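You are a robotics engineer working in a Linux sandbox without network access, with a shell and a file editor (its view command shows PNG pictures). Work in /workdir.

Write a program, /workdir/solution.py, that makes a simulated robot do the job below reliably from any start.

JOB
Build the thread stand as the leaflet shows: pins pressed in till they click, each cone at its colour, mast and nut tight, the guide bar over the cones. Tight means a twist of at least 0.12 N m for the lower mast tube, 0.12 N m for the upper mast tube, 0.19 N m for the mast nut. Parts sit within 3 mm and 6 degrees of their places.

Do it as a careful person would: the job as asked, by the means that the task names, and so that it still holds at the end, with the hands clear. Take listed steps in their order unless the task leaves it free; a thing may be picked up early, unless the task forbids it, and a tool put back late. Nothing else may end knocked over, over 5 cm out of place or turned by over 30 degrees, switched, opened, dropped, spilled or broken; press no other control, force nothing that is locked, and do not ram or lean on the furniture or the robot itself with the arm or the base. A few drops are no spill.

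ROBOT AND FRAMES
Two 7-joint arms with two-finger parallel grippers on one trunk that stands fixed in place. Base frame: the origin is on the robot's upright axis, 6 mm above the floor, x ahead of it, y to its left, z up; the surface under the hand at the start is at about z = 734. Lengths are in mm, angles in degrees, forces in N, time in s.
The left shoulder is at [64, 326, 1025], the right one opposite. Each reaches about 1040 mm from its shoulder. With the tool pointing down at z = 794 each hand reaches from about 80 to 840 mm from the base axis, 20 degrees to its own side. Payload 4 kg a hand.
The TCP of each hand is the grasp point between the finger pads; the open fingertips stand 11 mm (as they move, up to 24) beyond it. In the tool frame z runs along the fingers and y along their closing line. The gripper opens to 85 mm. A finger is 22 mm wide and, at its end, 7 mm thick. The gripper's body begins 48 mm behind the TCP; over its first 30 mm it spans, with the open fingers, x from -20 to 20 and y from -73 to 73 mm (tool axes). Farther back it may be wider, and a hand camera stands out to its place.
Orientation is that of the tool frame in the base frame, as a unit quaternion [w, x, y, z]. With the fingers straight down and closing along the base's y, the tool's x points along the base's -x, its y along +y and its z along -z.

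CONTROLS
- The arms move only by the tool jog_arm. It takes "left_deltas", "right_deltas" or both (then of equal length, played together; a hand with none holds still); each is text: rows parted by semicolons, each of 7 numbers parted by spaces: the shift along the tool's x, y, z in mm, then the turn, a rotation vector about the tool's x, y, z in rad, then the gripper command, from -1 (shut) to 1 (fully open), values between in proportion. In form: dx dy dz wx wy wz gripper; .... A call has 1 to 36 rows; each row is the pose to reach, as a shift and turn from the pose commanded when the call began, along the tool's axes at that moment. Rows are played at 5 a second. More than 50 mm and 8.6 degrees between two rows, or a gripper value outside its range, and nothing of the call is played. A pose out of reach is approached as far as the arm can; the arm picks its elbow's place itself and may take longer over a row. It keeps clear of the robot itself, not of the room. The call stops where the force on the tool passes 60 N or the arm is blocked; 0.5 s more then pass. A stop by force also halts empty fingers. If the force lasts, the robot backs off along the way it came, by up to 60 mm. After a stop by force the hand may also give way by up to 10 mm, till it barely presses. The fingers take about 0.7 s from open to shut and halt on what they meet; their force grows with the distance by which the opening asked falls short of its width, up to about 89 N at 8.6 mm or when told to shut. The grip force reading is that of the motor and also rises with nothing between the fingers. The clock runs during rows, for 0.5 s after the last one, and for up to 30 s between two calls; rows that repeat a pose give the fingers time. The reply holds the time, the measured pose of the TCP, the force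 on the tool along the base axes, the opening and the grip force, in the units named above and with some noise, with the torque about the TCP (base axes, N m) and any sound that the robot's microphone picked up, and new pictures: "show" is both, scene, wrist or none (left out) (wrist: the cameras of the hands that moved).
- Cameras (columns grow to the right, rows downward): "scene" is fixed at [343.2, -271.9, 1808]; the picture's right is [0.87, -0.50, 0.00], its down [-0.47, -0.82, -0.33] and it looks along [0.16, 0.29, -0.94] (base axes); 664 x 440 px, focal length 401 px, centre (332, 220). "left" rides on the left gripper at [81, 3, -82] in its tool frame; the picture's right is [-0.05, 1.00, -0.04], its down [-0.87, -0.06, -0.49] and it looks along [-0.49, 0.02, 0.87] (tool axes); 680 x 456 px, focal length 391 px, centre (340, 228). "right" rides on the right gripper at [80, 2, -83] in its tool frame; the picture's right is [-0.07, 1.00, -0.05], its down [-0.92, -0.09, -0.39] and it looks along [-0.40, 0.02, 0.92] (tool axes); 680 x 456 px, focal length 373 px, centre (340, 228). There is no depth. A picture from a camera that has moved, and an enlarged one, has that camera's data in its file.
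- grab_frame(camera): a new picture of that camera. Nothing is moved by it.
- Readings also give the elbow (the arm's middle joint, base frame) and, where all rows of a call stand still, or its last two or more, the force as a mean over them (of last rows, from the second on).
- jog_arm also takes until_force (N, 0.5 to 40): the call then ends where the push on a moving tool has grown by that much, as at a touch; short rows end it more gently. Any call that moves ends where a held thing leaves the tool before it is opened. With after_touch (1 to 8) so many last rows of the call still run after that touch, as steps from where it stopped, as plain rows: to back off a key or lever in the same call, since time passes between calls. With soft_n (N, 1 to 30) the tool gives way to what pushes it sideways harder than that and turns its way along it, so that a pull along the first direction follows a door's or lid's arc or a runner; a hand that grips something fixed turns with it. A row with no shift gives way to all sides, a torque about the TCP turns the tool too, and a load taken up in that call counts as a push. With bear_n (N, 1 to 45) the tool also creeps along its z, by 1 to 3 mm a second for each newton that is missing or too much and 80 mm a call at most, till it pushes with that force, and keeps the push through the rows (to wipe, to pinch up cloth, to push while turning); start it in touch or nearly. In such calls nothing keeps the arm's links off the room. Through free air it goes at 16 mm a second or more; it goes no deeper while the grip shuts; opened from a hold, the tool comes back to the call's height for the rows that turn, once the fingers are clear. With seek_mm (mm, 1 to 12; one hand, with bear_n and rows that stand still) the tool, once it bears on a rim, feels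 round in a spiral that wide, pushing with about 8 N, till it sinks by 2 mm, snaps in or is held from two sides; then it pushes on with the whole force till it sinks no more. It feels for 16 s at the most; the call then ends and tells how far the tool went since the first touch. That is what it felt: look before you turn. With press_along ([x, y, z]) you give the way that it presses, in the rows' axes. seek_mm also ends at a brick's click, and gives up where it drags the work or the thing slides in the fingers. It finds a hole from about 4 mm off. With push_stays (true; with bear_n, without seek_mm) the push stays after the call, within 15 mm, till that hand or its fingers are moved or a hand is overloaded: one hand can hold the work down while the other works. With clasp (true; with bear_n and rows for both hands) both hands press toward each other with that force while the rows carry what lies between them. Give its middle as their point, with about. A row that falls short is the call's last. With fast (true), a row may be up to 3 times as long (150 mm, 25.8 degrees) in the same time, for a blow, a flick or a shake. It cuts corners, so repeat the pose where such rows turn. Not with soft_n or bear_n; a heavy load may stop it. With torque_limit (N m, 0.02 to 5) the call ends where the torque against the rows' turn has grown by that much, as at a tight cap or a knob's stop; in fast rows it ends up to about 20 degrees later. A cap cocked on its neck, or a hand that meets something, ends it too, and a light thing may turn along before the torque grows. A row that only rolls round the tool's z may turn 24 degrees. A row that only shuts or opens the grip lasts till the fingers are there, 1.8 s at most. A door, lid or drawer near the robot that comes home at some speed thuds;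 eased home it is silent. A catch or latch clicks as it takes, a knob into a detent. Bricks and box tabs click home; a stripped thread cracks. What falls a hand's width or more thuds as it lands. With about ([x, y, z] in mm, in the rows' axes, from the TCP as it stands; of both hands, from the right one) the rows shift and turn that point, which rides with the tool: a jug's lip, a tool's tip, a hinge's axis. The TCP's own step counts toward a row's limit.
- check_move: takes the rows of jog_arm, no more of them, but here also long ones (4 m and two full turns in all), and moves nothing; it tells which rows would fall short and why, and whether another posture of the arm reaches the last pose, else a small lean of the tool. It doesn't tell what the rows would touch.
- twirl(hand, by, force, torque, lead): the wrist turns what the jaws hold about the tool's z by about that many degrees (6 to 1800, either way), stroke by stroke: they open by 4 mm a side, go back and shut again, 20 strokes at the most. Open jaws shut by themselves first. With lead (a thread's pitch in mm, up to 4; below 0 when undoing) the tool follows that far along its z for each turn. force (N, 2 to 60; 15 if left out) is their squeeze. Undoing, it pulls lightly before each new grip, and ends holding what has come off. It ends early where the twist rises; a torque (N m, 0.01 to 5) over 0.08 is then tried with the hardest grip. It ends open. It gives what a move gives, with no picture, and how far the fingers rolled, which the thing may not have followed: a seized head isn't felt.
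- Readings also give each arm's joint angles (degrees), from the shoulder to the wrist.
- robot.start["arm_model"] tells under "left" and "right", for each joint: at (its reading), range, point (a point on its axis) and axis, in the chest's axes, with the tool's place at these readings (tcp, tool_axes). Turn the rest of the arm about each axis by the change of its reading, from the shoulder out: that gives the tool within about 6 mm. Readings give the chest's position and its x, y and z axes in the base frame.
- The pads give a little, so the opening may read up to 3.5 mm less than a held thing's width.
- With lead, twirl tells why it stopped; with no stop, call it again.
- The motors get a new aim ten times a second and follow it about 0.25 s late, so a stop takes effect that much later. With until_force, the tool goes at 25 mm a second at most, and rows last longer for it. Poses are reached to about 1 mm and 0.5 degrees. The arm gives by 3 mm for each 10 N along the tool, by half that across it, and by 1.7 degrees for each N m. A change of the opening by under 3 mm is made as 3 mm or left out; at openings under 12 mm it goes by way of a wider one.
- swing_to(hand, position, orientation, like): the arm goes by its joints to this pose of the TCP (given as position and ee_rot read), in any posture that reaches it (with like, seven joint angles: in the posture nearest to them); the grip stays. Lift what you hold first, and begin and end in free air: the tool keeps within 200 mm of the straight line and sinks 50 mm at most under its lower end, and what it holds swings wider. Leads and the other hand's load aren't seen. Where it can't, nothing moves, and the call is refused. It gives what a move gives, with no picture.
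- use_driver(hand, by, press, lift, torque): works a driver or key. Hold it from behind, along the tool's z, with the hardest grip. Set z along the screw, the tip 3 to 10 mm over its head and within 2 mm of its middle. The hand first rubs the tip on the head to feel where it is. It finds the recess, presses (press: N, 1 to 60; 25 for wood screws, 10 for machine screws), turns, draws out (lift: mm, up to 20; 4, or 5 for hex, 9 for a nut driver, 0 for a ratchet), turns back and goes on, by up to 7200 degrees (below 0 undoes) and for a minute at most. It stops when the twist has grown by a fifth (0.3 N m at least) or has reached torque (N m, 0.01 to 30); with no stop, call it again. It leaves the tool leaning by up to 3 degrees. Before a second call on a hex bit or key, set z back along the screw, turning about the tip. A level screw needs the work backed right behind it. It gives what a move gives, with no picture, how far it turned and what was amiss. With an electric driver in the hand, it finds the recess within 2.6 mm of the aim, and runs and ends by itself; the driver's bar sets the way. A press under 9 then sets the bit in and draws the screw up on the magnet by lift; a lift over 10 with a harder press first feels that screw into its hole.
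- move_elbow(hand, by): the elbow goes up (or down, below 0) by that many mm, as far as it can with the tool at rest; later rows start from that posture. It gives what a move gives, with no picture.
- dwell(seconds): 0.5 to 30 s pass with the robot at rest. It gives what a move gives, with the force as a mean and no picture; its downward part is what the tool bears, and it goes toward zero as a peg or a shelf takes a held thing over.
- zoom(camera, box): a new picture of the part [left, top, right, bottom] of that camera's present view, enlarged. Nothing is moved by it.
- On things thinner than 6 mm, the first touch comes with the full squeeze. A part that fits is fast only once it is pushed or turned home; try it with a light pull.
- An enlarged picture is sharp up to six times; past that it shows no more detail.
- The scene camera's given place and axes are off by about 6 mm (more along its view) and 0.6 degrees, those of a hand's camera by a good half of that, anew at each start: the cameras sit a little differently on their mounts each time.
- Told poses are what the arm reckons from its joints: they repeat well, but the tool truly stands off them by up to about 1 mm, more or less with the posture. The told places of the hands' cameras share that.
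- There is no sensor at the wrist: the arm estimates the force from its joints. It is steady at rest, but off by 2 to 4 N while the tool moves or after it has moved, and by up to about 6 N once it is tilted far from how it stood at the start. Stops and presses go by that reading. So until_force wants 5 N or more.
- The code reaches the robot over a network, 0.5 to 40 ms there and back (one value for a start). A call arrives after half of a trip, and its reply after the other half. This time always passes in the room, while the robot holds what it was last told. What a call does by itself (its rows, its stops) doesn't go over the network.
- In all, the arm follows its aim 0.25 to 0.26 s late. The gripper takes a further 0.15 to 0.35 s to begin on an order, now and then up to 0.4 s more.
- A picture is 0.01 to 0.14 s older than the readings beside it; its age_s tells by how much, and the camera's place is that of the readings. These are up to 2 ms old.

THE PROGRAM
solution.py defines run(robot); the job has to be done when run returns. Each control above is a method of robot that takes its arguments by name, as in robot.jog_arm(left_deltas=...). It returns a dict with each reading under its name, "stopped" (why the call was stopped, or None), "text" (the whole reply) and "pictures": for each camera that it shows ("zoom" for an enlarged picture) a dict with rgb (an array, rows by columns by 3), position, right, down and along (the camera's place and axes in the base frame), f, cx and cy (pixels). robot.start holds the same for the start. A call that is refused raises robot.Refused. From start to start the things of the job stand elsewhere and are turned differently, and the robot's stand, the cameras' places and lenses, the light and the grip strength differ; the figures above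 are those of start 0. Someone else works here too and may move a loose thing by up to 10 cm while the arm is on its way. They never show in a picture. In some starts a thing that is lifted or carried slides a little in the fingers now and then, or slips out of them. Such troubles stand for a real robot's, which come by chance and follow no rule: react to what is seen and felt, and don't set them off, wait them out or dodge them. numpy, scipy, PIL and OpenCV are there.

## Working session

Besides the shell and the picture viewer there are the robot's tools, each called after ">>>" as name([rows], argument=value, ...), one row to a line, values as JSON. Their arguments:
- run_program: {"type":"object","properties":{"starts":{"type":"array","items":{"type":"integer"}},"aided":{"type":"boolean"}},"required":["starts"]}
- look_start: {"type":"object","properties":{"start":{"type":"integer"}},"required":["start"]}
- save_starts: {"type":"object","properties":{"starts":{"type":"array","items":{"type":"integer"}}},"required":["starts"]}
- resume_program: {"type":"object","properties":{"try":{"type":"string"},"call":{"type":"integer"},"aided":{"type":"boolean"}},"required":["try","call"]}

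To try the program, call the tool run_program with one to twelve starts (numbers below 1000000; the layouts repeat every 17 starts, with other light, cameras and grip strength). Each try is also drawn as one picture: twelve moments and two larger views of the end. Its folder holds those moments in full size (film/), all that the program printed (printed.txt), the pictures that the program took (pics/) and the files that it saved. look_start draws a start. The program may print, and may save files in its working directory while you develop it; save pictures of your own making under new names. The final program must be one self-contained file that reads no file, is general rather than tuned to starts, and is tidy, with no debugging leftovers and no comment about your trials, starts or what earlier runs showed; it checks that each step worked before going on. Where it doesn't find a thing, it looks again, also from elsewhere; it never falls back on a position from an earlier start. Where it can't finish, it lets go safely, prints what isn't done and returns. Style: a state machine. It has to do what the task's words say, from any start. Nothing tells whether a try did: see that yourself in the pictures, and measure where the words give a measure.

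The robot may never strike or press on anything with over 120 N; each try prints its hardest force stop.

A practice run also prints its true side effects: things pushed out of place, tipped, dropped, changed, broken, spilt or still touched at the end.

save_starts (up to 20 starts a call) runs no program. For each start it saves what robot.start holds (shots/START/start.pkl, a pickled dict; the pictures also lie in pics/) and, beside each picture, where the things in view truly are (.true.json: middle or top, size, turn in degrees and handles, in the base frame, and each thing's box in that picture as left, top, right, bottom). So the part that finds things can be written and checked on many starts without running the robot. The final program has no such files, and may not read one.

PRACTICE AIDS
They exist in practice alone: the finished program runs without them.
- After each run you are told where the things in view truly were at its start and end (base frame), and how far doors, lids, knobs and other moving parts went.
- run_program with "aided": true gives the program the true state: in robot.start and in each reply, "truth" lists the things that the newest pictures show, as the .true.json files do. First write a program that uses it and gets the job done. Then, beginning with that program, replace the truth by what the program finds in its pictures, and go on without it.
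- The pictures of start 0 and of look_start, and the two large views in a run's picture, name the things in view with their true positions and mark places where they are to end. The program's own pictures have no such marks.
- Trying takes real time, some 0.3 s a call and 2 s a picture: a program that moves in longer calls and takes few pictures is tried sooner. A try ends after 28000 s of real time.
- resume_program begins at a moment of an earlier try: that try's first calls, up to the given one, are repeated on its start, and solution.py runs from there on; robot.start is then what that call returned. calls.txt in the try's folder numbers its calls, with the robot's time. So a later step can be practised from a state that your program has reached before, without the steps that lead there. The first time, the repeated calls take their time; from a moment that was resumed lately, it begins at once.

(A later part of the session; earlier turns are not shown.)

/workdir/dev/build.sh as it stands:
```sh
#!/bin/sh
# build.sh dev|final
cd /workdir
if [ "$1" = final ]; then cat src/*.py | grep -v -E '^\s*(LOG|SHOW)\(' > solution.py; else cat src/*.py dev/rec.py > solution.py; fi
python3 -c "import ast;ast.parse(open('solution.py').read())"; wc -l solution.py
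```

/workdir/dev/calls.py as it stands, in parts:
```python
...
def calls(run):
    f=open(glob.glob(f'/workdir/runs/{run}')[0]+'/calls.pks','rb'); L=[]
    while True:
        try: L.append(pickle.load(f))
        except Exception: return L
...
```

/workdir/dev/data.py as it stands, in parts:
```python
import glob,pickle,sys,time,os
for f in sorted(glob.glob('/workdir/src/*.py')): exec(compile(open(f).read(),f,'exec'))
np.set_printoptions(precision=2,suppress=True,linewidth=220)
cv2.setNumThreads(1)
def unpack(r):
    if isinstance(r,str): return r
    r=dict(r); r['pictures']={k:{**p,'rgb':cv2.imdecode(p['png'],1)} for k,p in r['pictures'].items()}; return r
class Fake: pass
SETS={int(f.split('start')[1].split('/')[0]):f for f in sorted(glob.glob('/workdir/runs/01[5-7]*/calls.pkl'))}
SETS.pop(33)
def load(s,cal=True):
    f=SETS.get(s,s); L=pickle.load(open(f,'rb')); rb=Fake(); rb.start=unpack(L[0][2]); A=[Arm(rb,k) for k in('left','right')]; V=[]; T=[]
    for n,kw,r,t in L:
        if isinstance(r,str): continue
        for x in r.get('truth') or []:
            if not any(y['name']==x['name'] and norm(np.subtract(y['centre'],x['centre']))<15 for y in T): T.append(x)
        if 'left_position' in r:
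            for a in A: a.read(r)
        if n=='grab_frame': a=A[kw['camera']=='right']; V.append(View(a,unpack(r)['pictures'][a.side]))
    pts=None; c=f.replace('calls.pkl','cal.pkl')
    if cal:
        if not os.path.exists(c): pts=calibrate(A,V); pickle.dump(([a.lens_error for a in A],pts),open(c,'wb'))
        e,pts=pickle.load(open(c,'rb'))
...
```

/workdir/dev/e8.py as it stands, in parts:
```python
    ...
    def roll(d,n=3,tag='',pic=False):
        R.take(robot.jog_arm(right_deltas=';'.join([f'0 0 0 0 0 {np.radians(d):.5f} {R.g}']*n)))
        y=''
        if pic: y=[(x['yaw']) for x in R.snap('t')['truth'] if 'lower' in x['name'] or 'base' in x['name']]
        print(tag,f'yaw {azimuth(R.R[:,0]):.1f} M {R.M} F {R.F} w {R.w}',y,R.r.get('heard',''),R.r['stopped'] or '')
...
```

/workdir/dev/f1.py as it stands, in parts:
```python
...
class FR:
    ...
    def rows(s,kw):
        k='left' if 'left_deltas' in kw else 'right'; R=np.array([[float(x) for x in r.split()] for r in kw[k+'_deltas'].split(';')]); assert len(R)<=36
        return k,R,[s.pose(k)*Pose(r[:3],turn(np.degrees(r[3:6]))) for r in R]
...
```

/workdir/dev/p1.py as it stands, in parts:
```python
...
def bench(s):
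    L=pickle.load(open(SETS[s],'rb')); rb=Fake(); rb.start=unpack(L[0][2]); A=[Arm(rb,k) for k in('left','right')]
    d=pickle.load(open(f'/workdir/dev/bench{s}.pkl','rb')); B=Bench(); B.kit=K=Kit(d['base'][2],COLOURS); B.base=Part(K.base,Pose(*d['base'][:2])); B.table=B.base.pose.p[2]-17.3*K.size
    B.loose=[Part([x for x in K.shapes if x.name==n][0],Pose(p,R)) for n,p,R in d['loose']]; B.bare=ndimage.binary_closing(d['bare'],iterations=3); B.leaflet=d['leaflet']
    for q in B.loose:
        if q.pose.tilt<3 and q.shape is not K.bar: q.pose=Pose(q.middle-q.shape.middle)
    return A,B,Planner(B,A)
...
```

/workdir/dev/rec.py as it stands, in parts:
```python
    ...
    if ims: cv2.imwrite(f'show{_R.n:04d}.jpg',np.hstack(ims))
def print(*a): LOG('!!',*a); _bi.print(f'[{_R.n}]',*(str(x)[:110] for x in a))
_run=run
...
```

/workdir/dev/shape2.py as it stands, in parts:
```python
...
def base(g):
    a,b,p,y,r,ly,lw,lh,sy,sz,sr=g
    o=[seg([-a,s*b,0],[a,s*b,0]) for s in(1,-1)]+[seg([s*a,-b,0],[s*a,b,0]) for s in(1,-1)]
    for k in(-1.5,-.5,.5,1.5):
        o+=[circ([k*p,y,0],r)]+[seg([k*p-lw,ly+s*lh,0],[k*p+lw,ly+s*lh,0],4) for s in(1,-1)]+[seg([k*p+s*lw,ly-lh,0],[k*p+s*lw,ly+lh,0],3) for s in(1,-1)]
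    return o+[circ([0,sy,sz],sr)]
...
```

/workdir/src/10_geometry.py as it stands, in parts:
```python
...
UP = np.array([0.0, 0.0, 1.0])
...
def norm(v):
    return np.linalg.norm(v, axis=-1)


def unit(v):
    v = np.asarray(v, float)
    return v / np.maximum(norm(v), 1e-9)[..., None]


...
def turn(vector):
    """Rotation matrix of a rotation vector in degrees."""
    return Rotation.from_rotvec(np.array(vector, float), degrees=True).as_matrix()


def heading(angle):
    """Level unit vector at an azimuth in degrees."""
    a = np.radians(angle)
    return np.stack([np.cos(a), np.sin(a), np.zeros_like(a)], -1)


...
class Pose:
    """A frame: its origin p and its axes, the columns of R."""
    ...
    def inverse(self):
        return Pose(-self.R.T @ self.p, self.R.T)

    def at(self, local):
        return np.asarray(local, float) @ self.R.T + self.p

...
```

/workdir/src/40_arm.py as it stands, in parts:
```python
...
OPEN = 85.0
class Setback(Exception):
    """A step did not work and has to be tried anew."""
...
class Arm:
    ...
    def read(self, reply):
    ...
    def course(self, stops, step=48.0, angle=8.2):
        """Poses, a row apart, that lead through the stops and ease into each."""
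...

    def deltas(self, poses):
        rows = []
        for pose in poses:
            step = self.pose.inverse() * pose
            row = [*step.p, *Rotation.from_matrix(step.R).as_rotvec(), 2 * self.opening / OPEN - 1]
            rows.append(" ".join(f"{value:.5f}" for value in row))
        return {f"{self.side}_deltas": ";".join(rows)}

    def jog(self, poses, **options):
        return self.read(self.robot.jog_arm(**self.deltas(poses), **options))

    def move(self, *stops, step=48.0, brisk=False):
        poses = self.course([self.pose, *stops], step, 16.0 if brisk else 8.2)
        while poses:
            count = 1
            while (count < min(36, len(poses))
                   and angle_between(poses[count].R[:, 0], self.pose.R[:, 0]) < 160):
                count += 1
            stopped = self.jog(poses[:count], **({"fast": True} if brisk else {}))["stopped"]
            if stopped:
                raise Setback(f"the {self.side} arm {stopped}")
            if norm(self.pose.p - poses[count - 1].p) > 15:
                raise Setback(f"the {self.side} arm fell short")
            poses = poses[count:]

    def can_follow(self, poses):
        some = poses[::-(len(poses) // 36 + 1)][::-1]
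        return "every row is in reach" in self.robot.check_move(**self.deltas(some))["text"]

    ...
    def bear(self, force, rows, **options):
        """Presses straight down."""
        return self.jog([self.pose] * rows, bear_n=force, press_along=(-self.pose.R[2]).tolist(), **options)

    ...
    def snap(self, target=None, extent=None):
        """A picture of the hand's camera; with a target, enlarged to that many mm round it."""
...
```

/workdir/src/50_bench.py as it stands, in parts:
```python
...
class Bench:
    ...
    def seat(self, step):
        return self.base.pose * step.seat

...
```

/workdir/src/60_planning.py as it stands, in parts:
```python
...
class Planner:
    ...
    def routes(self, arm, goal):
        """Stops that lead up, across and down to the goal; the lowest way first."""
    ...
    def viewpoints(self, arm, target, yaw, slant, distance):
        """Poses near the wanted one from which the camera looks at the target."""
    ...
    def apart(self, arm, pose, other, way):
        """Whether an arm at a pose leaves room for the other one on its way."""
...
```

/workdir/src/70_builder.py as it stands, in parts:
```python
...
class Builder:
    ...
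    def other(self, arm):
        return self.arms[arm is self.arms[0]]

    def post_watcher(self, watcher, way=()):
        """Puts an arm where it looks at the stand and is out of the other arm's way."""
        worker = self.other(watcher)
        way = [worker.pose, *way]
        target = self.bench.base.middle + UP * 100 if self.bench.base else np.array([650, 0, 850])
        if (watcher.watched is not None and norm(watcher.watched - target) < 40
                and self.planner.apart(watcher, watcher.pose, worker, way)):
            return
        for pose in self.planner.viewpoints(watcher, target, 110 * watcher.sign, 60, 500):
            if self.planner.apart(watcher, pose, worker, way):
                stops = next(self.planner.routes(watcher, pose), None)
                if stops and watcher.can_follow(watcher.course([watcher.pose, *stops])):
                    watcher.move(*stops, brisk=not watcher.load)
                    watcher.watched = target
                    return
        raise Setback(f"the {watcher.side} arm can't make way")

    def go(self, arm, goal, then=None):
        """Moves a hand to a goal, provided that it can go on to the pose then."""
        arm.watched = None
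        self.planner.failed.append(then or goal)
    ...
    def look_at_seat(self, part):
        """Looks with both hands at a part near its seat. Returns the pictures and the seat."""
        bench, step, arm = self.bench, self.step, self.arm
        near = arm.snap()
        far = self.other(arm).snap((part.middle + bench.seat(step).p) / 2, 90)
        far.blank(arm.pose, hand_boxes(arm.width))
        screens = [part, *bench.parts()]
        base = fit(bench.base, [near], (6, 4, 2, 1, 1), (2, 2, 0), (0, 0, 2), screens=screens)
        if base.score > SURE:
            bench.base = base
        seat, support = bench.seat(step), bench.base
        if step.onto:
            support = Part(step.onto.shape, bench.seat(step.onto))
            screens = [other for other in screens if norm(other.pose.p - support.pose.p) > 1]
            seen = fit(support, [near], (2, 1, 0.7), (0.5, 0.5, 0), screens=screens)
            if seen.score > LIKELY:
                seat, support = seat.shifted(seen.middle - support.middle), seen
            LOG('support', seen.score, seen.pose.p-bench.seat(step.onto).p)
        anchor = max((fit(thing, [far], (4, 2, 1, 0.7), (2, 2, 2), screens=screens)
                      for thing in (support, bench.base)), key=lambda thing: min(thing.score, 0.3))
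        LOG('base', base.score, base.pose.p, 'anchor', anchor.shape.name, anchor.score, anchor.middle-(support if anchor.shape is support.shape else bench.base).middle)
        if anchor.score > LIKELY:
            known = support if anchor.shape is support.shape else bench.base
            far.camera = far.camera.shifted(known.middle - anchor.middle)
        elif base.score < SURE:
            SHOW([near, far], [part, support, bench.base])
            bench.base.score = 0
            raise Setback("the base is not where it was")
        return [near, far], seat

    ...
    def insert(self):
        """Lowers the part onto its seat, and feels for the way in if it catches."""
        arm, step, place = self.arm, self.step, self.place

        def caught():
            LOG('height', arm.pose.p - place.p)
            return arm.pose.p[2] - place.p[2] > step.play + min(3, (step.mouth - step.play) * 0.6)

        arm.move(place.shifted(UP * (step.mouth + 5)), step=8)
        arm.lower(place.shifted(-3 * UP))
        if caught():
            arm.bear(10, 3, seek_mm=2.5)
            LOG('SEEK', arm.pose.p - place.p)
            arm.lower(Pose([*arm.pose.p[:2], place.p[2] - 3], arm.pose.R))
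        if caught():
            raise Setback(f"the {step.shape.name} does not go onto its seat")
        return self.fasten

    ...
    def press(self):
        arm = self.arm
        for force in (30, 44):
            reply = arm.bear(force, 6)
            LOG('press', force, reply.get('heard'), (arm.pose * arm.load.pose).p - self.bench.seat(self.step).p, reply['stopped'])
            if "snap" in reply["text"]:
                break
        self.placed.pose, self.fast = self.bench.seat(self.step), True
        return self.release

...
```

View /workdir/runs/018_start15/show0165.jpg

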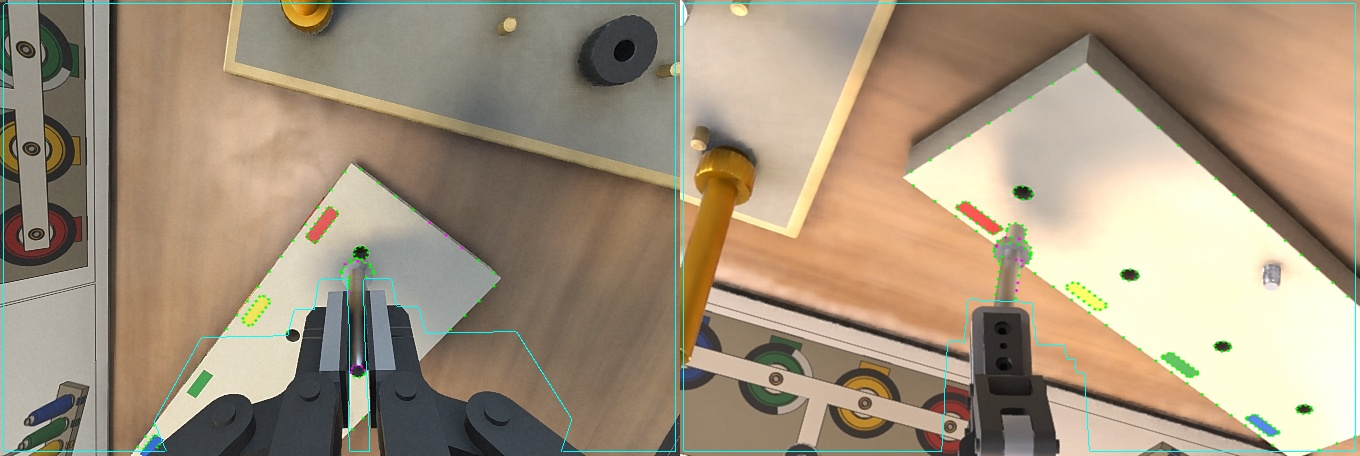

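```bash
cd /workdir && cat > dev/track.py <<'EOF'
#!/usr/bin/env python3
import sys; sys.path.insert(0,'/workdir/dev')
from calls import *
exec(open('/workdir/src/10_geometry.py').read())
np.set_printoptions(precision=1,suppress=True,linewidth=200)
L=calls(sys.argv[1]); a,b=int(sys.argv[2]),int(sys.argv[3])
def P(r,k): return Pose(r[k+'_position'],Rotation.from_quat(np.roll(r[k+'_ee_rot'],-1)).as_matrix())
last=L[0][2]
for i,(n,kw,r,t) in enumerate(L):
    if isinstance(r,str): continue
    if n=='jog_arm' and a<=i<=b:
        k='left' if 'left_deltas' in kw else 'right'; rows=kw[k+'_deltas'].split(';'); row=np.array(rows[-1].split(),float)
        T=P(last,k)*Pose(row[:3],turn(np.degrees(row[3:6]))); M=P(r,k)
        print(i,k[0],len(rows),[x for x in kw if 'delta' not in x and x!='press_along'],'move',T.p-P(last,k).p,'err',M.p-T.p,'%.2f'%(T.inverse()*M).angle,'dt %.1f'%(r['time_s']-last['time_s']),'F',np.array(r[k+'_wrist_force']),'w',r[k+'_width'],'STOP' if r['stopped'] else '')
    if 'left_position' in r: last=r
EOF
chmod +x dev/track.py; dev/track.py 018_start15 141 225; python3 - <<'EOF'
import sys; sys.path.insert(0,'dev')
from calls import *
L=calls('018_start15')
for i in (167,170,173): print(L[i][2]['text'][-600:]); print(L[i][2].keys())
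EOF
```

```text
141 r 8 ['fast'] move [-178.4  -46.   125.5] err [1.  0.1 0.5] 0.16 dt 32.9 F [ 1.  -1.8  1.3] w 85.1 
143 l 36 [] move [ 254.1  180.9 -198.9] err [-0.5  0.8  0.2] 0.23 dt 7.9 F [ 1.1 -0.5  1.7] w 18.6 
144 l 13 [] move [ 56.   38.5 -75.9] err [-0.8  0.1  0.2] 0.22 dt 3.1 F [ 0.8 -0.2  0.3] w 18.6 
146 l 20 ['until_force'] move [  0.7   0.  -59.6] err [0.3 0.3 0.1] 0.31 dt 4.5 F [-0.6  0.   0.7] w 18.6 
147 l 1 [] move [0. 0. 0.] err [0.  0.  0.1] 0.00 dt 1.3 F [-0.2  0.1  0.9] w 8.0 
161 r 5 ['fast'] move [-87.4 -30.6  -2.7] err [-1.  -0.3 -1.1] 0.16 dt 2.0 F [ 1.1 -3.5 -0.4] w 85.1 
163 l 23 [] move [  10.2 -477.5   24.6] err [ 2.3 -0.2 -0.6] 0.32 dt 5.1 F [1.3 0.  0.2] w 8.0 
166 l 5 [] move [ -2.2   0.5 -13.1] err [0.7 0.6 0.3] 0.57 dt 1.6 F [ 1.1  0.5 -0.2] w 8.0 
167 l 8 ['until_force'] move [ -0.7  -0.6 -18.4] err [-0.1  0.7 12. ] 0.21 dt 1.6 F [0.9 1.5 2.9] w 8.0 STOP
168 l 3 ['bear_n', 'seek_mm'] move [0. 0. 0.] err [-0.2  0.9 -3.8] 1.12 dt 17.1 F [ 4.2 -2.   5.2] w 8.0 
169 l 5 ['until_force'] move [-0.   0.  -8.2] err [ 0.1 -0.3  8.3] 0.39 dt 1.3 F [ 1.  -0.1  0.9] w 8.0 STOP
170 l 6 ['bear_n'] move [0. 0. 0.] err [ 0.5 -0.8 -5.7] 0.23 dt 1.7 F [-5.2  5.8 25.5] w 8.0 
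171 l 1 [] move [0. 0. 0.] err [ 0.  -0.1 -0.1] 0.23 dt 1.5 F [ 0.9 -0.3 -0.2] w 18.6 
172 l 6 [] move [ 0. -0. 60.] err [ -0.5   0.6 -18.2] 0.16 dt 1.7 F [-0.2  0.5 -0.1] w 18.6 
178 l 18 ['fast'] move [ 33.5 411.4 233.1] err [0.7 0.4 0.8] 0.16 dt 4.2 F [1.3 2.3 1.1] w 18.6 
180 r 11 ['fast'] move [ 283.2   57.7 -163.5] err [ 0.5 -0.4 -0.5] 0.29 dt 3.7 F [ 0.2 -0.7  1.2] w 85.1 
183 r 8 ['fast'] move [71.6 20.6  0. ] err [-0.2  0.2  0.9] 0.35 dt 2.2 F [ 0.1 -1.8  0.6] w 85.1 
186 r 9 ['fast'] move [ 24.3 -74.8  -1. ] err [-0.1  0.1  0.3] 0.53 dt 2.4 F [ 0.7 -0.5  1. ] w 85.1 
189 r 8 ['fast'] move [-70.1 -26.2  -0.3] err [-0.   0.2 -0.1] 0.31 dt 2.2 F [ 1.  -0.6  1. ] w 85.1 
192 r 8 [] move [ 21.   47.8 -86.9] err [ 0.  -0.2  0.2] 0.25 dt 2.8 F [ 1.1 -0.3 -0.9] w 18.2 
194 r 20 ['until_force'] move [  0.    0.2 -59.6] err [ 0.1  0.2 -0.1] 0.26 dt 4.6 F [ 0.2 -1.4  2.6] w 18.2 
195 r 1 [] move [0. 0. 0.] err [ 0.2  0.  -0.1] 0.14 dt 1.2 F [ 1.  -1.2  2.4] w 7.6 
196 r 6 ['bear_n'] move [0. 0. 0.] err [0.3 0.1 0. ] 0.08 dt 1.8 F [-6.1 -3.6 30.6] w 7.6 
197 r 6 ['bear_n'] move [0. 0. 0.] err [0. 0. 0.] 0.00 dt 1.7 F [-10.4  -5.3  43.9] w 7.6 
198 r 1 [] move [0. 0. 0.] err [-0.2  0.1 -0.1] 0.11 dt 1.9 F [ 0.9 -0.9  2.5] w 19.4 
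199 r 6 [] move [ 0.   0.  59.7] err [ -0.8  -0.4 -25.4] 0.00 dt 1.7 F [1.1 0.4 1.5] w 19.4 
201 r 8 ['fast'] move [-20.  -50.9 112.4] err [ 0.   0.2 -0.1] 0.37 dt 2.2 F [1.  0.1 1.9] w 84.7 
204 r 8 ['fast'] move [70.3 25.6  0.1] err [0.3 0.3 0. ] 0.15 dt 2.1 F [ 0.6 -1.8  1.8] w 84.7 
207 r 9 ['fast'] move [-24.   74.4   0. ] err [0.3 0.5 0.1] 0.24 dt 2.4 F [ 1.  -0.4  1.1] w 84.7 
210 r 8 ['fast'] move [-72.7 -20.   -0.1] err [-0.4 -0.2  0.2] 0.47 dt 2.2 F [ 1.  -0.5  0.7] w 84.7 
213 r 8 [] move [ 46.7 -29.7 -86.9] err [-0.4 -0.4 -0.5] 0.27 dt 2.9 F [ 0.2 -2.   0.3] w 18.2 
215 r 20 ['until_force'] move [  0.5   0.7 -58.8] err [0.5 0.2 0.5] 0.35 dt 4.5 F [ 1.  -2.1  1.9] w 18.2 
216 r 1 [] move [0. 0. 0.] err [0.  0.  0.1] 0.00 dt 1.4 F [ 1.  -2.1  1.8] w 8.0 
217 r 6 ['bear_n'] move [0. 0. 0.] err [0.  0.2 0. ] 0.16 dt 1.7 F [-6.8 -7.5 29.8] w 8.0 
218 r 6 ['bear_n'] move [0. 0. 0.] err [0.2 0.2 0. ] 0.00 dt 1.7 F [-10.8 -10.3  44.4] w 8.0 
219 r 1 [] move [0. 0. 0.] err [-0.2 -0.1 -0.1] 0.11 dt 1.9 F [ 1.9 -2.1  1.6] w 18.6 
220 r 6 [] move [ 0.  -0.  58.9] err [ -0.9  -0.3 -25. ] 0.51 dt 1.7 F [ 1.1 -1.2  1.7] w 18.6 
222 r 8 ['fast'] move [-45.6  30.  111.8] err [-0.1 -0.  -0.3] 0.49 dt 2.2 F [ 0.5 -1.1  0.6] w 84.7 
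225 r 9 ['fast'] move [72.3 19.7  0.2] err [ 0.3 -0.2 -0.5] 0.50 dt 2.3 F [ 1.1 -2.5  1.4] w 84.7 
6, 1126.6]
right_ee_rot: [0.302, -0.166, 0.937, 0.054]
right_wrist_force: [1.1, -1.9, 1.5]
right_moment: [0.37, 0.56, -0.04]
right_width: 85.1
right_grip_force: 0.1
right_joint angles: [-50.9, 22.9, -150.9, 117.2, 47.1, 80.5, 91.5]
right_elbow: [147.9, -466.2, 1414.2]
left joints allow a turn about the tool's z of: [160.0, -240.0]
chest position: [0.1, -0.2, 1024.9]
chest axes: [[1.0, 0.0, 0.0001], [0.0, 1.0, 0.0], [-0.0001, 0.0, 1.0]]
stopped in row 6 (left hand): the force on the tool changed by as much as was asked; the commanded pose now lies on the row's line, as far along as the tool got
dict_keys(['stopped', 'text', 'time_s', 'left_position', 'left_ee_rot', 'left_wrist_force', 'left_moment', 'left_width', 'left_grip_force', 'left_joint angles', 'left_elbow', 'right_position', 'right_ee_rot', 'right_wrist_force', 'right_moment', 'right_width', 'right_grip_force', 'right_joint angles', 'right_elbow', "left joints allow a turn about the tool's z of", 'chest position', 'chest axes', 'stopped in row 6 (left hand)', 'pictures'])
0, 64.4, -54.3, 65.3, 47.2, 63.0, 17.1]
left_elbow: [428.8, 253.1, 1210.8]
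right_position: [239.1, -100.4, 1126.7]
right_ee_rot: [0.302, -0.166, 0.937, 0.054]
right_wrist_force: [2.0, -1.3, 1.9]
right_mean force: [2.01, -1.23, 2.19]
right_moment: [0.36, 0.84, -0.05]
right_width: 85.1
right_grip_force: 0.1
right_joint angles: [-50.8, 22.9, -150.9, 117.1, 47.1, 80.5, 91.4]
right_elbow: [147.9, -466.2, 1414.2]
left joints allow a turn about the tool's z of: [170.0, -250.0]
chest position: [-0.6, 0.2, 1024.8]
chest axes: [[1.0, 0.0, 0.0006], [0.0, 1.0, -0.0002], [-0.0006, 0.0002, 1.0]]
heard: snap
dict_keys(['stopped', 'text', 'time_s', 'left_position', 'left_ee_rot', 'left_wrist_force', 'left_mean force', 'left_moment', 'left_width', 'left_grip_force', 'left_joint angles', 'left_elbow', 'right_position', 'right_ee_rot', 'right_wrist_force', 'right_mean force', 'right_moment', 'right_width', 'right_grip_force', 'right_joint angles', 'right_elbow', "left joints allow a turn about the tool's z of", 'chest position', 'chest axes', 'heard', 'pictures'])
left hand would fall short: row 28, 29, 30, 31 (row 28: joint 6, 7 at its end (1 is at the shoulder); short by 1.0 mm and 17.0 degrees; another posture of the arm reaches the last pose)
dict_keys(['stopped', 'text', 'left hand would fall short', 'pictures'])
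```

```bash
cd /workdir
python3 - <<'EOF'
import re
def sub(f,a,b):
    s=open(f).read(); assert s.count(a)==1,(f,a,s.count(a)); open(f,'w').write(s.replace(a,b))
open('/workdir/dev/ed.py','w').write('''import glob
def sub(a,b):
    fs=[f for f in glob.glob('/workdir/src/*.py') if a in open(f).read()]
    assert len(fs)==1 and open(fs[0]).read().count(a)==1,(a,fs)
    s=open(fs[0]).read(); open(fs[0],'w').write(s.replace(a,b))
def fn(name,new,cls=None):
    """replace a def (up to the next def/class/blank-dedent)"""
    import ast
    hits=[]
    for f in glob.glob('/workdir/src/*.py'):
        t=ast.parse(open(f).read())
        for n in t.body:
            for m in ([n] if cls is None else [])+(n.body if isinstance(n,ast.ClassDef) and cls in(None,n.name) else []):
                if isinstance(m,(ast.FunctionDef,ast.ClassDef)) and m.name==name: hits.append((f,min([m.lineno]+[d.lineno for d in m.decorator_list]),m.end_lineno))
    assert len(hits)==1,(name,hits)
    f,a,b=hits[0]; L=open(f).read().split('\\n'); new=new.strip('\\n')
    L[a-1:b+(not new)]=new.split('\\n') if new else []; open(f,'w').write('\\n'.join(L))
''')
exec(open('/workdir/dev/ed.py').read())
fn('deltas','''
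    def deltas(self, poses):
        rows, twist = [], np.zeros(3)
        for pose in poses:
            step = self.pose.inverse() * pose
            short = Rotation.from_matrix(step.R).as_rotvec()
            twist = min(short, short - 2 * np.pi * unit(short), key=lambda way: norm(way - twist))
            rows.append(" ".join(f"{v:.5f}" for v in (*step.p, *twist, 2 * self.opening / OPEN - 1)))
        return {f"{self.side}_deltas": ";".join(rows)}
''')
fn('move','''
    def move(self, *stops, step=48.0, brisk=False):
        poses = self.course([self.pose, *stops], step, 16.0 if brisk else 8.2)
        while poses:
            count = 1
            while count < min(36, len(poses)) and (self.pose.inverse() * poses[count]).angle < 160:
                count += 1
            stopped, end = self.jog(poses[:count], fast=brisk)["stopped"], poses[count - 1]
            if not stopped and 4 < norm(self.pose.p - end.p) < 40:
                stopped = self.jog(self.course([self.pose, end]))["stopped"]
            if stopped or norm(self.pose.p - end.p) > 10:
                raise Setback(f"the {self.side} arm {stopped or 'fell short'}")
            poses = poses[count:]
''')
fn('post_watcher','''
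    def post_watcher(self, watcher, way=()):
        """Puts an arm out of the other arm's way; if it can be, where it looks at the stand."""
        planner, worker = self.planner, self.other(watcher)
        way = [worker.pose, *way]
        stand = self.bench.base.middle + UP * 100 if self.bench.base else np.array([650, 0, 850])
        for aside in (0, 200, 400, 600):
            target = stand + aside * heading(110.0 * watcher.sign)
            if (watcher.watched is not None and norm(watcher.watched - target) < 40
                    and planner.apart(watcher, watcher.pose, worker, way)):
                return
            for pose in planner.viewpoints(watcher, target, 110 * watcher.sign, 60, 500):
                if planner.apart(watcher, pose, worker, way):
                    stops = next(planner.routes(watcher, pose), None)
                    if stops and watcher.can_follow(watcher.course([watcher.pose, *stops])):
                        watcher.move(*stops, brisk=not watcher.load)
                        watcher.watched = target
                        return
        raise Setback(f"the {watcher.side} arm can't make way")
''')
sub('''        near = arm.snap()
''','''        self.post_watcher(self.other(arm))
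        near = arm.snap()
''')
sub('''        if caught():
            arm.bear(10, 3, seek_mm=2.5)
''','''        if caught():
            arm.bear(12, 4)
        if caught():
            arm.bear(10, 3, seek_mm=2.5)
''')
sub('''        self.placed.pose, self.fast = self.bench.seat(self.step), True
''','''        arm.bear(5, 4)
        self.placed.pose, self.fast = self.bench.seat(self.step), True
''')
EOF
sed -i "s/def print(\*a): LOG('!!',\*a); _bi.print(f'\[{_R.n}\]',\*(str(x)\[:110\] for x in a))/_seen=[]\ndef print(*a):\n    LOG('!!',*a)\n    if _seen.count(a)<2: _bi.print(f'[{_R.n}]',*(str(x)[:110] for x in a))\n    _seen.append(a)/" dev/rec.py; tail -12 dev/rec.py; dev/build.sh dev; timeout 500 python3 dev/f1.py 0 20 20 | tail -3
```

```text
    if ims: cv2.imwrite(f'show{_R.n:04d}.jpg',np.hstack(ims))
_seen=[]
def print(*a):
    LOG('!!',*a)
    if _seen.count(a)<2: _bi.print(f'[{_R.n}]',*(str(x)[:110] for x in a))
    _seen.append(a)
_run=run
def run(robot):
    global _R,_log
    np.set_printoptions(precision=1,suppress=True,linewidth=200,legacy='1.25')
    _R=_Rec(robot); _log=open('log.txt','w')
    _run(_R)
1696 solution.py
The thread stand is built.
20: ('drag', (15, array([-11.49,   9.64,   0.  ])), array([703.06, 203.53, 767.48])) piL0.6 piL0.5 piL0.2 piL0.2 loL2.4 loL0.4s hoL0.6 hoL1.8 hoL0.3 hoL0.1 blR3.6 grR3.0 yeL2.9 reR2.2 upR2.8 upL1.3s guL0.6 nuL2.2 nuL1.1s sim 485s real 20s
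```

>>> run_program(starts=[15,23])

```text
start 15: the program ran to its end; ended at 679 s after 515 calls; force stops 0; side effects: none; picture: runs/019_start15/film.png
truly, at the start (base frame, mm): thread stand base middle [603.0, 19.0, 754.0], turned 60.0 degrees; cone holder middle [483.0, 441.0, 765.0], turned 150.0 degrees; red thread cone middle [451.0, -374.0, 793.0], turned -27.0 degrees; cone holder middle [480.0, 375.0, 765.0], turned -12.0 degrees; yellow thread cone middle [440.0, -257.0, 793.0], turned -94.0 degrees; cone holder middle [514.0, 250.0, 765.0], turned -154.0 degrees; green thread cone middle [595.0, -481.0, 784.0], turned -33.0 degrees; cone holder middle [456.0, 321.0, 765.0], turned -139.0 degrees; blue thread cone middle [586.0, -359.0, 793.0], turned 59.0 degrees; thread guide bar middle [616.0, 306.0, 756.0], turned 80.0 degrees; spool pin middle [559.0, 402.0, 790.0], turned -9.0 degrees; spool pin middle [573.0, 356.0, 788.0], turned -23.0 degrees; spool pin middle [547.0, 323.0, 790.0], turned 80.0 degrees; spool pin middle [541.0, 284.0, 790.0], turned -9.0 degrees; lower mast tube middle [522.0, -220.0, 804.0], turned 52.0 degrees; upper mast tube middle [611.0, -191.0, 812.0], turned 137.0 degrees
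truly, at the end (base frame, mm): thread stand base middle [603.0, 19.0, 754.0], turned 60.0 degrees; cone holder middle [483.0, 441.0, 765.0], turned 150.0 degrees; red thread cone middle [451.0, -374.0, 793.0], turned -27.0 degrees; cone holder middle [480.0, 375.0, 765.0], turned -12.0 degrees; yellow thread cone middle [440.0, -257.0, 793.0], turned -94.0 degrees; cone holder middle [514.0, 250.0, 765.0], turned -154.0 degrees; green thread cone middle [595.0, -481.0, 784.0], turned -33.0 degrees; cone holder middle [456.0, 321.0, 765.0], turned -139.0 degrees; blue thread cone middle [586.0, -359.0, 793.0], turned 59.0 degrees; thread guide bar middle [616.0, 307.0, 756.0], turned 80.0 degrees; spool pin middle [603.0, -18.0, 786.0], turned -49.0 degrees; spool pin middle [570.0, -75.0, 786.0], turned -93.0 degrees; spool pin middle [667.0, 96.0, 786.0], turned 60.0 degrees; spool pin middle [700.0, 99.0, 763.0], turned -126.0 degrees; lower mast tube middle [522.0, -220.0, 804.0], turned 52.0 degrees; upper mast tube middle [611.0, -191.0, 812.0], turned 137.0 degrees
[106] Setback: the left arm stopped in row 13 (left hand): the held thing left the tool; the commanded pose is now t
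[515] Not done: pin, lower mast tube, cone holder, cone holder, cone holder, cone holder, red cone, yellow cone, gre

start 23: the program did not end by itself; ended at 27134 s after 37337 calls; force stops 0; side effects: none; picture: runs/019_start23/film.png
truly, at the start (base frame, mm): thread stand base middle [547.0, -64.0, 752.0], turned 58.0 degrees; cone holder middle [471.0, 369.0, 763.0], turned -122.0 degrees; red thread cone middle [514.0, -375.0, 791.0], turned -60.0 degrees; cone holder middle [473.0, 275.0, 763.0], turned -52.0 degrees; yellow thread cone middle [546.0, -487.0, 791.0], turned -113.0 degrees; cone holder middle [457.0, 218.0, 763.0], turned -89.0 degrees; green thread cone middle [369.0, -388.0, 791.0], turned -26.0 degrees; cone holder middle [525.0, 153.0, 763.0], turned -132.0 degrees; blue thread cone middle [474.0, -477.0, 791.0], turned -43.0 degrees; thread guide bar middle [644.0, 248.0, 755.0], turned 31.0 degrees; spool pin middle [523.0, 315.0, 786.0], turned 117.0 degrees; spool pin middle [545.0, 279.0, 788.0], turned 134.0 degrees; spool pin middle [546.0, 239.0, 788.0], turned -69.0 degrees; spool pin middle [547.0, 199.0, 788.0], turned 112.0 degrees; lower mast tube middle [567.0, -284.0, 802.0], turned -152.0 degrees; upper mast tube middle [504.0, -293.0, 810.0], turned 12.0 degrees
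truly, at the end (base frame, mm): thread stand base middle [547.0, -64.0, 752.0], turned 58.0 degrees; cone holder middle [471.0, 369.0, 763.0], turned -122.0 degrees; red thread cone middle [514.0, -375.0, 791.0], turned -60.0 degrees; cone holder middle [473.0, 275.0, 763.0], turned -52.0 degrees; yellow thread cone middle [546.0, -487.0, 791.0], turned -113.0 degrees; cone holder middle [456.0, 218.0, 763.0], turned -89.0 degrees; green thread cone middle [369.0, -388.0, 791.0], turned -26.0 degrees; cone holder middle [525.0, 153.0, 763.0], turned -132.0 degrees; blue thread cone middle [474.0, -477.0, 791.0], turned -43.0 degrees; thread guide bar middle [644.0, 248.0, 755.0], turned 31.0 degrees; spool pin middle [523.0, 315.0, 786.0], turned 117.0 degrees; spool pin middle [545.0, 279.0, 788.0], turned 134.0 degrees; spool pin middle [546.0, 239.0, 788.0], turned -69.0 degrees; spool pin middle [510.0, -156.0, 790.0], turned 48.0 degrees; lower mast tube middle [567.0, -284.0, 802.0], turned -152.0 degrees; upper mast tube middle [504.0, -293.0, 810.0], turned 12.0 degrees
[87] Setback: the left arm stopped in row 19 (left hand): the held thing left the tool; the commanded pose is now t
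```

```bash
cd /workdir; du -sh runs/019_*; df -h . | tail -1; grep -v CHECK runs/019_start23/log.txt | head -14 | cut -c1-420; echo; grep -v CHECK runs/019_start15/log.txt | cut -c1-330 | head -70; grep -c CHECK runs/019_start15/log.txt
```

```text
143M	runs/019_start15
8.9G	runs/019_start23
/dev/vda        252G   12G   70G  15% /
>begin >survey [77 71/110s] size 1.02 table 738.59 [546.7 -64.4 755.6] 0.03 22 [('red cone', [515.0, -375.0, 790.0], 0.53, 0), ('yellow cone', [546.0, -487.0, 791.0], 0.53, 0), ('green cone', [369.0, -389.0, 791.0], 0.53, 0), ('blue cone', [473.0, -477.0, 791.0], 0.53, 0), ('upper mast tube', [504.0, -294.0, 810.0], 0.55, 0), ('lower mast tube', [567.0, -284.0, 801.0], 0.51, 0), ('cone holder', [525.0, 153.0, 763.0],
>choose [77 71/112s] PLAN pin left 0.53 [546.  197.9 820.2] lean 9.00  None
>approach [83 110/141s] seen 0.36 0.51 [ 0.4  0.2 -0. ]
>take [85 116/148s] width 8.20 7.79 [-8.7  0.2 70.2]
>carry [85 116/148s] place 0.07 [ 507.  -155.7  816. ] 9.08 (623.2156609846967, 53.17680087034797, 29.412370052325553)
[87 121/156s] HEARD thud
[87 121/156s] !! Setback: the left arm stopped in row 19 (left hand): the held thing left the tool; the commanded pose is now the measured one
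>recover >find_base >recover >find_base >recover >find_base >recover >find_base >recover >find_base >recover >find_base >recover >find_base >recover >find_base >recover >find_base >recover >find_base >recover >find_base >recover >find_base >recover >find_base >recover >find_base >recover >find_base >recover >find_base >recover >find_base >recover >find_base >recover >find_base >recover >find_base >recover >find_base 

>begin >survey [77 70/119s] size 1.03 table 740.38 [602.9  19.2 757.1] 0.04 22 [('red cone', [451.0, -374.0, 792.0], 0.52, 0), ('yellow cone', [440.0, -257.0, 792.0], 0.54, 0), ('green cone', [595.0, -481.0, 783.0], 0.53, 0), ('blue cone', [586.0, -359.0, 792.0], 0.55, 0), ('upper mast tube', [611.0, -191.0, 811.0], 0.58, 0), ('
>choose [77 70/121s] PLAN pin left 0.52 [572.1 354.3 819.8] lean 9.00  None
>approach [83 108/150s] seen 0.40 0.42 [-0.3  0.1  0. ]
>take [85 114/155s] width 8.00 7.80 [-9.7 -0.3 70.9]
>carry [85 114/155s] place 0.06 [568.4 -75.7 818.4] 8.94 (621.4787018852336, 54.77240094568874, 45.66736807309656)
>align [91 120/167s] base 0.88 [603.2  19.8 757.1] anchor base 0.82 [-0.4 -0.4 -0.6]
[91 120/167s] held 0.61 [-0.2  0.1 -0.6] 0.50 off [-0.  -1.4 29.7] 8.00
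>insert [93 123/172s] height [ 0.  -0.1  8.8]
[93 123/172s] height [ 0.  -0.1  8.8]
[93 123/172s] height [ 0.  -0.1  8.8]
>fasten >press [94 125/175s] press 30 snap [ 0.3 -0.4  0.1] None
>release >verify [99 130/182s] base 0.87 [603.   19.4 757.1] anchor base 0.83 [-0.2  0.1 -0.8]
[99 130/182s] VERIFY pin 0.62 [-0.1  0.1  0.3] 0.18 0.01 True
>choose [99 130/184s] PLAN pin left 0.20 [538.3 283.1 821.9] lean 9.00  None
>approach [102 135/189s] seen 0.41 0.48 [ 0.1  0.3 -0. ]
>take [104 141/196s] width 7.60 7.80 [-9.6  0.2 70.1]
>carry [104 141/196s] place 0.04 [665.6  95.9 817.5] 9.17 (620.2167053957816, 54.51634715033313, 48.55768770660341)
[106 144/202s] HEARD thud
[106 144/202s] !! Setback: the left arm stopped in row 13 (left hand): the held thing left the tool; the commanded pose is now the measured one
>recover >search [120 156/229s] search [665.8  95.5] 4 [('cone holder', [514.0, 250.0, 765.0], 0.62, 0), ('guide bar', [626.0, 305.0, 755.0], 0.74, 5)]
>choose [120 156/230s] PLAN pin left 0.22 [544.9 321.8 821.8] lean 9.00  None
>approach [123 174/243s] seen 0.54 0.48 [ 0.1  0.3 -0. ]
>take [125 180/249s] width 8.00 7.80 [ 9.1  0.  69.9]
>carry [125 180/249s] place 0.06 [665.7  95.2 817.2] 8.91 (628.2783603157969, 57.409632487836035, -120.56994829640094)
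>align [129 184/257s] base 0.84 [603.3  19.1 757.1] anchor base 0.78 [-0.2  0.5 -1. ]
[129 184/258s] held 0.54 [-0.1 -0.2  0.3] 0.19 off [-0.1  0.1 27. ] 8.00
>insert [131 188/263s] height [0.2 0.3 8.5]
[131 188/263s] height [0.2 0.3 8.5]
[131 188/263s] height [0.2 0.3 8.5]
>fasten >press [132 190/267s] press 30 snap [ 0.3 -0.4 -0.2] None
>release >verify [137 194/275s] base 0.86 [603.2  19.1 757.1] anchor base 0.79 [-0.2  0.4 -0.8]
[137 194/275s] VERIFY pin 0.63 [ 0.2  0.1 -0.1] 0.40 0.02 True
>choose [137 194/275s] PLAN pin left 0.21 [557.3 400.2 822.1] lean 9.00  None
>approach [140 198/280s] seen 0.54 0.49 [ 0.1  0.3 -0. ]
>take [142 204/286s] width 7.60 7.80 [ 8.9 -0.3 70.5]
>carry [142 204/286s] place 0.04 [600.6 -18.8 817.9] 8.84 (623.8738027415935, 57.08101499329186, -118.37529076728029)
>align [146 209/295s] base 0.87 [603.2  19.4 757.1] anchor base 0.83 [-0.2  0.3 -0.8]
[146 209/295s] held 0.59 [0.4 0.1 0.5] 0.19 off [-0.9 -0.4 27.6] 7.60
>insert [148 212/302s] height [ 0.2 -0.2  8.8]
[148 212/302s] height [ 0.2 -0.2  8.8]
[148 212/302s] height [ 0.2 -0.2  8.8]
>fasten >press [149 214/305s] press 30 snap [ 0.3 -0.2 -0.3] None
>release >verify [154 219/313s] base 0.88 [603.2  19.4 757.1] anchor base 0.82 [-0.2  0.2 -0.9]
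[154 219/313s] VERIFY pin 0.63 [0.1 0.1 0.1] 0.26 -0.00 True
>choose >survey [224 279/736s] size 1.03 table 739.31 [602.9  19.3 757.1] 0.00 22 [('red cone', [451.0, -374.0, 792.0], 0.5, 0), ('yellow cone', [440.0, -257.0, 792.0], 0.54, 0), ('green cone', [595.0, -481.0, 783.0], 0.47, 0), ('blue cone', [586.0, -359.0, 792.0], 0.53, 0), ('upper mast tube', [611.0, -190.0, 811.0], 0.57, 0), 
>choose >survey [296 371/1145s] size 1.03 table 739.40 [602.9  19.3 757.2] 0.00 22 [('red cone', [451.0, -373.0, 792.0], 0.47, 0), ('yellow cone', [440.0, -257.0, 792.0], 0.55, 0), ('green cone', [595.0, -480.0, 783.0], 0.46, 0), ('blue cone', [586.0, -358.0, 792.0], 0.53, 0), ('upper mast tube', [611.0, -190.0, 811.0], 0.56, 0)
>choose >survey [368 462/1546s] size 1.03 table 739.31 [603.   19.2 757.1] 0.00 22 [('red cone', [451.0, -374.0, 792.0], 0.49, 0), ('yellow cone', [440.0, -257.0, 792.0], 0.51, 0), ('green cone', [595.0, -480.0, 783.0], 0.45, 0), ('blue cone', [586.0, -358.0, 792.0], 0.55, 0), ('upper mast tube', [611.0, -190.0, 811.0], 0.57, 0)
>choose >survey [440 553/1951s] size 1.03 table 739.30 [602.9  19.3 757.1] 0.00 22 [('red cone', [451.0, -374.0, 792.0], 0.48, 0), ('yellow cone', [440.0, -257.0, 792.0], 0.55, 0), ('green cone', [595.0, -481.0, 784.0], 0.48, 0), ('blue cone', [586.0, -359.0, 792.0], 0.54, 0), ('upper mast tube', [611.0, -190.0, 811.0], 0.57, 0)
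>choose >survey [512 644/2368s] size 1.03 table 739.43 [602.9  19.3 757.2] 0.00 22 [('red cone', [451.0, -374.0, 792.0], 0.48, 0), ('yellow cone', [440.0, -257.0, 792.0], 0.55, 0), ('green cone', [595.0, -481.0, 783.0], 0.47, 0), ('blue cone', [586.0, -359.0, 792.0], 0.55, 0), ('upper mast tube', [611.0, -190.0, 811.0], 0.58, 0)
>choose >finish [515 679/2392s] !! Not done: pin, lower mast tube, cone holder, cone holder, cone holder, cone holder, red cone, yellow cone, green cone, blue cone, upper mast tube, guide bar, mast nut.
0
```

```bash
cd /workdir
python3 - <<'EOF'
import pickle,os,glob
d='/workdir/runs/019_start23/'
f=open(d+'calls.pks','rb'); L=[pickle.load(f) for _ in range(130)]; f.close()
with open(d+'calls.pks','wb') as g:
    for x in L: pickle.dump(x,g)
for p in glob.glob(d+'pics/*'):
    if int(os.path.basename(p).split('_')[0])>60: os.remove(p)
EOF
du -sh runs/019_start23; dev/calls.py 019_start23 82 100; dev/calls.py 019_start15 100 120; python3 - <<'EOF'
import sys; sys.path.insert(0,'/workdir/dev')
from calls import *
exec(open('/workdir/src/10_geometry.py').read())
np.set_printoptions(precision=0,suppress=True,linewidth=200)
def P(r,k): return Pose(r[k+'_position'],Rotation.from_quat(np.roll(r[k+'_ee_rot'],-1)).as_matrix())
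for run,i,j in(('019_start23',87,85),('019_start15',106,104)):
    L=calls(run); p=P(L[j][2],'left')
    print([tuple(p.at(np.array(r.split()[:3],float)).round().astype(int).tolist()) for r in L[i][1]['left_deltas'].split(';')])
EOF
```

```text
28M	runs/019_start23
82 jog_a l 16 {'fast': False} t110 p 546.7 198.5 879.1 | j 12 35 -13 93 21 52 -85 | F -0 -0 0 | w 18.7  
83 zoom l
84 jog_a l 20 {'until_force': 8} t115 p 545.7 198.4 820.0 | j 13 40 -12 96 24 44 -89 | F 1 -1 1 | w 18.7  
85 jog_a l 1  t116 p 545.7 198.4 820.0 | j 13 40 -12 96 24 44 -89 | F 1 -1 1 | w 8.2  
87 jog_a l 23 {'fast': False} t121 p 507.2 -156.2 917.6 | j 37 52 -31 56 30 71 -41 | F 0 1 -1 | w 0.0 stopped in row 19 (left hand): the held thing left the tool; the commanded pose is now the thud
88 jog_a l 1  t122 p 507.2 -156.2 917.5 | j 37 52 -31 56 30 71 -41 | F 0 1 -1 | w 0.0  
89 jog_a l 1  t123 p 507.3 -156.2 917.5 | j 37 52 -31 56 30 71 -41 | F 0 1 -1 | w 10.9  
91 jog_a l 14 {'fast': True} t126 p 446.5 244.8 1088.7 | j -35 6 -20 105 -38 70 -82 | F 1 -0 -3 | w 10.9  
93 jog_a r 9 {'fast': True} t128 p 556.2 -122.8 952.9 | j 12 36 -18 75 11 70 -132 | F 2 -2 1 | w 85.0  
94 grab_frame r
96 jog_a r 8 {'fast': True} t131 p 605.0 -60.9 954.3 | j 9 52 -46 54 34 85 -61 | F 1 -1 1 | w 85.0  
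97 grab_frame r
99 jog_a l 4 {'fast': True} t132 p 436.5 269.9 1046.1 | j -41 11 -18 113 -45 68 -65 | F 1 1 -1 | w 10.9  
101 jog_a l 17 {'fast': False} t135 p 539.5 283.2 881.5 | j -4 31 -19 101 22 46 -57 | F 2 -1 1 | w 18.6  
102 zoom l
103 jog_a l 20 {'until_force': 8} t140 p 538.6 283.5 821.6 | j -1 36 -15 105 26 35 -61 | F 2 1 0 | w 18.6  
104 jog_a l 1  t141 p 538.6 283.5 821.6 | j -1 36 -15 105 26 35 -61 | F 1 1 0 | w 7.6  
106 jog_a l 18 {'fast': False} t144 p 665.7 94.8 956.0 | j 16 48 -21 53 23 76 -55 | F 0 -0 1 | w 0.0 stopped in row 13 (left hand): the held thing left the tool; the commanded pose is now the thud
107 jog_a l 1  t145 p 665.6 95.1 955.7 | j 16 48 -21 53 23 76 -55 | F 0 -0 0 | w 0.0  
108 jog_a l 1  t146 p 665.6 95.1 955.7 | j 16 48 -21 53 23 76 -55 | F 0 0 0 | w 10.6  
110 jog_a l 9 {'fast': True} t149 p 663.3 152.1 962.3 | j 13 48 -7 50 3 81 -127 | F 1 -1 -1 | w 85.1  
111 grab_frame l
113 jog_a l 9 {'fast': True} t151 p 699.9 91.9 966.7 | j 17 58 -20 29 20 92 -50 | F 1 -0 -0 | w 85.1  
114 grab_frame l
116 jog_a l 9 {'fast': True} t154 p 662.2 61.3 967.3 | j 12 55 -38 40 28 87 31 | F 0 -0 -0 | w 85.1  
117 grab_frame l
119 jog_a l 8 {'fast': True} t156 p 609.8 83.2 962.0 | j 4 53 -56 57 44 86 103 | F 1 1 -0 | w 85.1  
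120 grab_frame l
[(546, 198, 845), (546, 198, 886), (546, 198, 928), (546, 198, 953), (546, 198, 959), (544, 178, 959), (540, 144, 959), (536, 109, 959), (532, 75, 959), (528, 41, 959), (525, 7, 959), (521, -27, 959), (517, -62, 959), (513, -96, 959), (510, -130, 959), (507, -150, 959), (507, -156, 959), (507, -156, 938), (507, -156, 904), (507, -156, 870), (507, -156, 849), (507, -156, 844), (507, -156, 844)]
[(539, 284, 847), (539, 284, 888), (539, 284, 930), (539, 284, 955), (539, 284, 961), (553, 262, 961), (577, 227, 961), (600, 192, 961), (624, 157, 961), (648, 122, 961), (662, 101, 961), (665, 95, 961), (665, 95, 940), (665, 95, 906), (665, 95, 871), (665, 95, 851), (665, 95, 845), (665, 95, 845)]
```

View /workdir/runs/019_start15/show0120.jpg

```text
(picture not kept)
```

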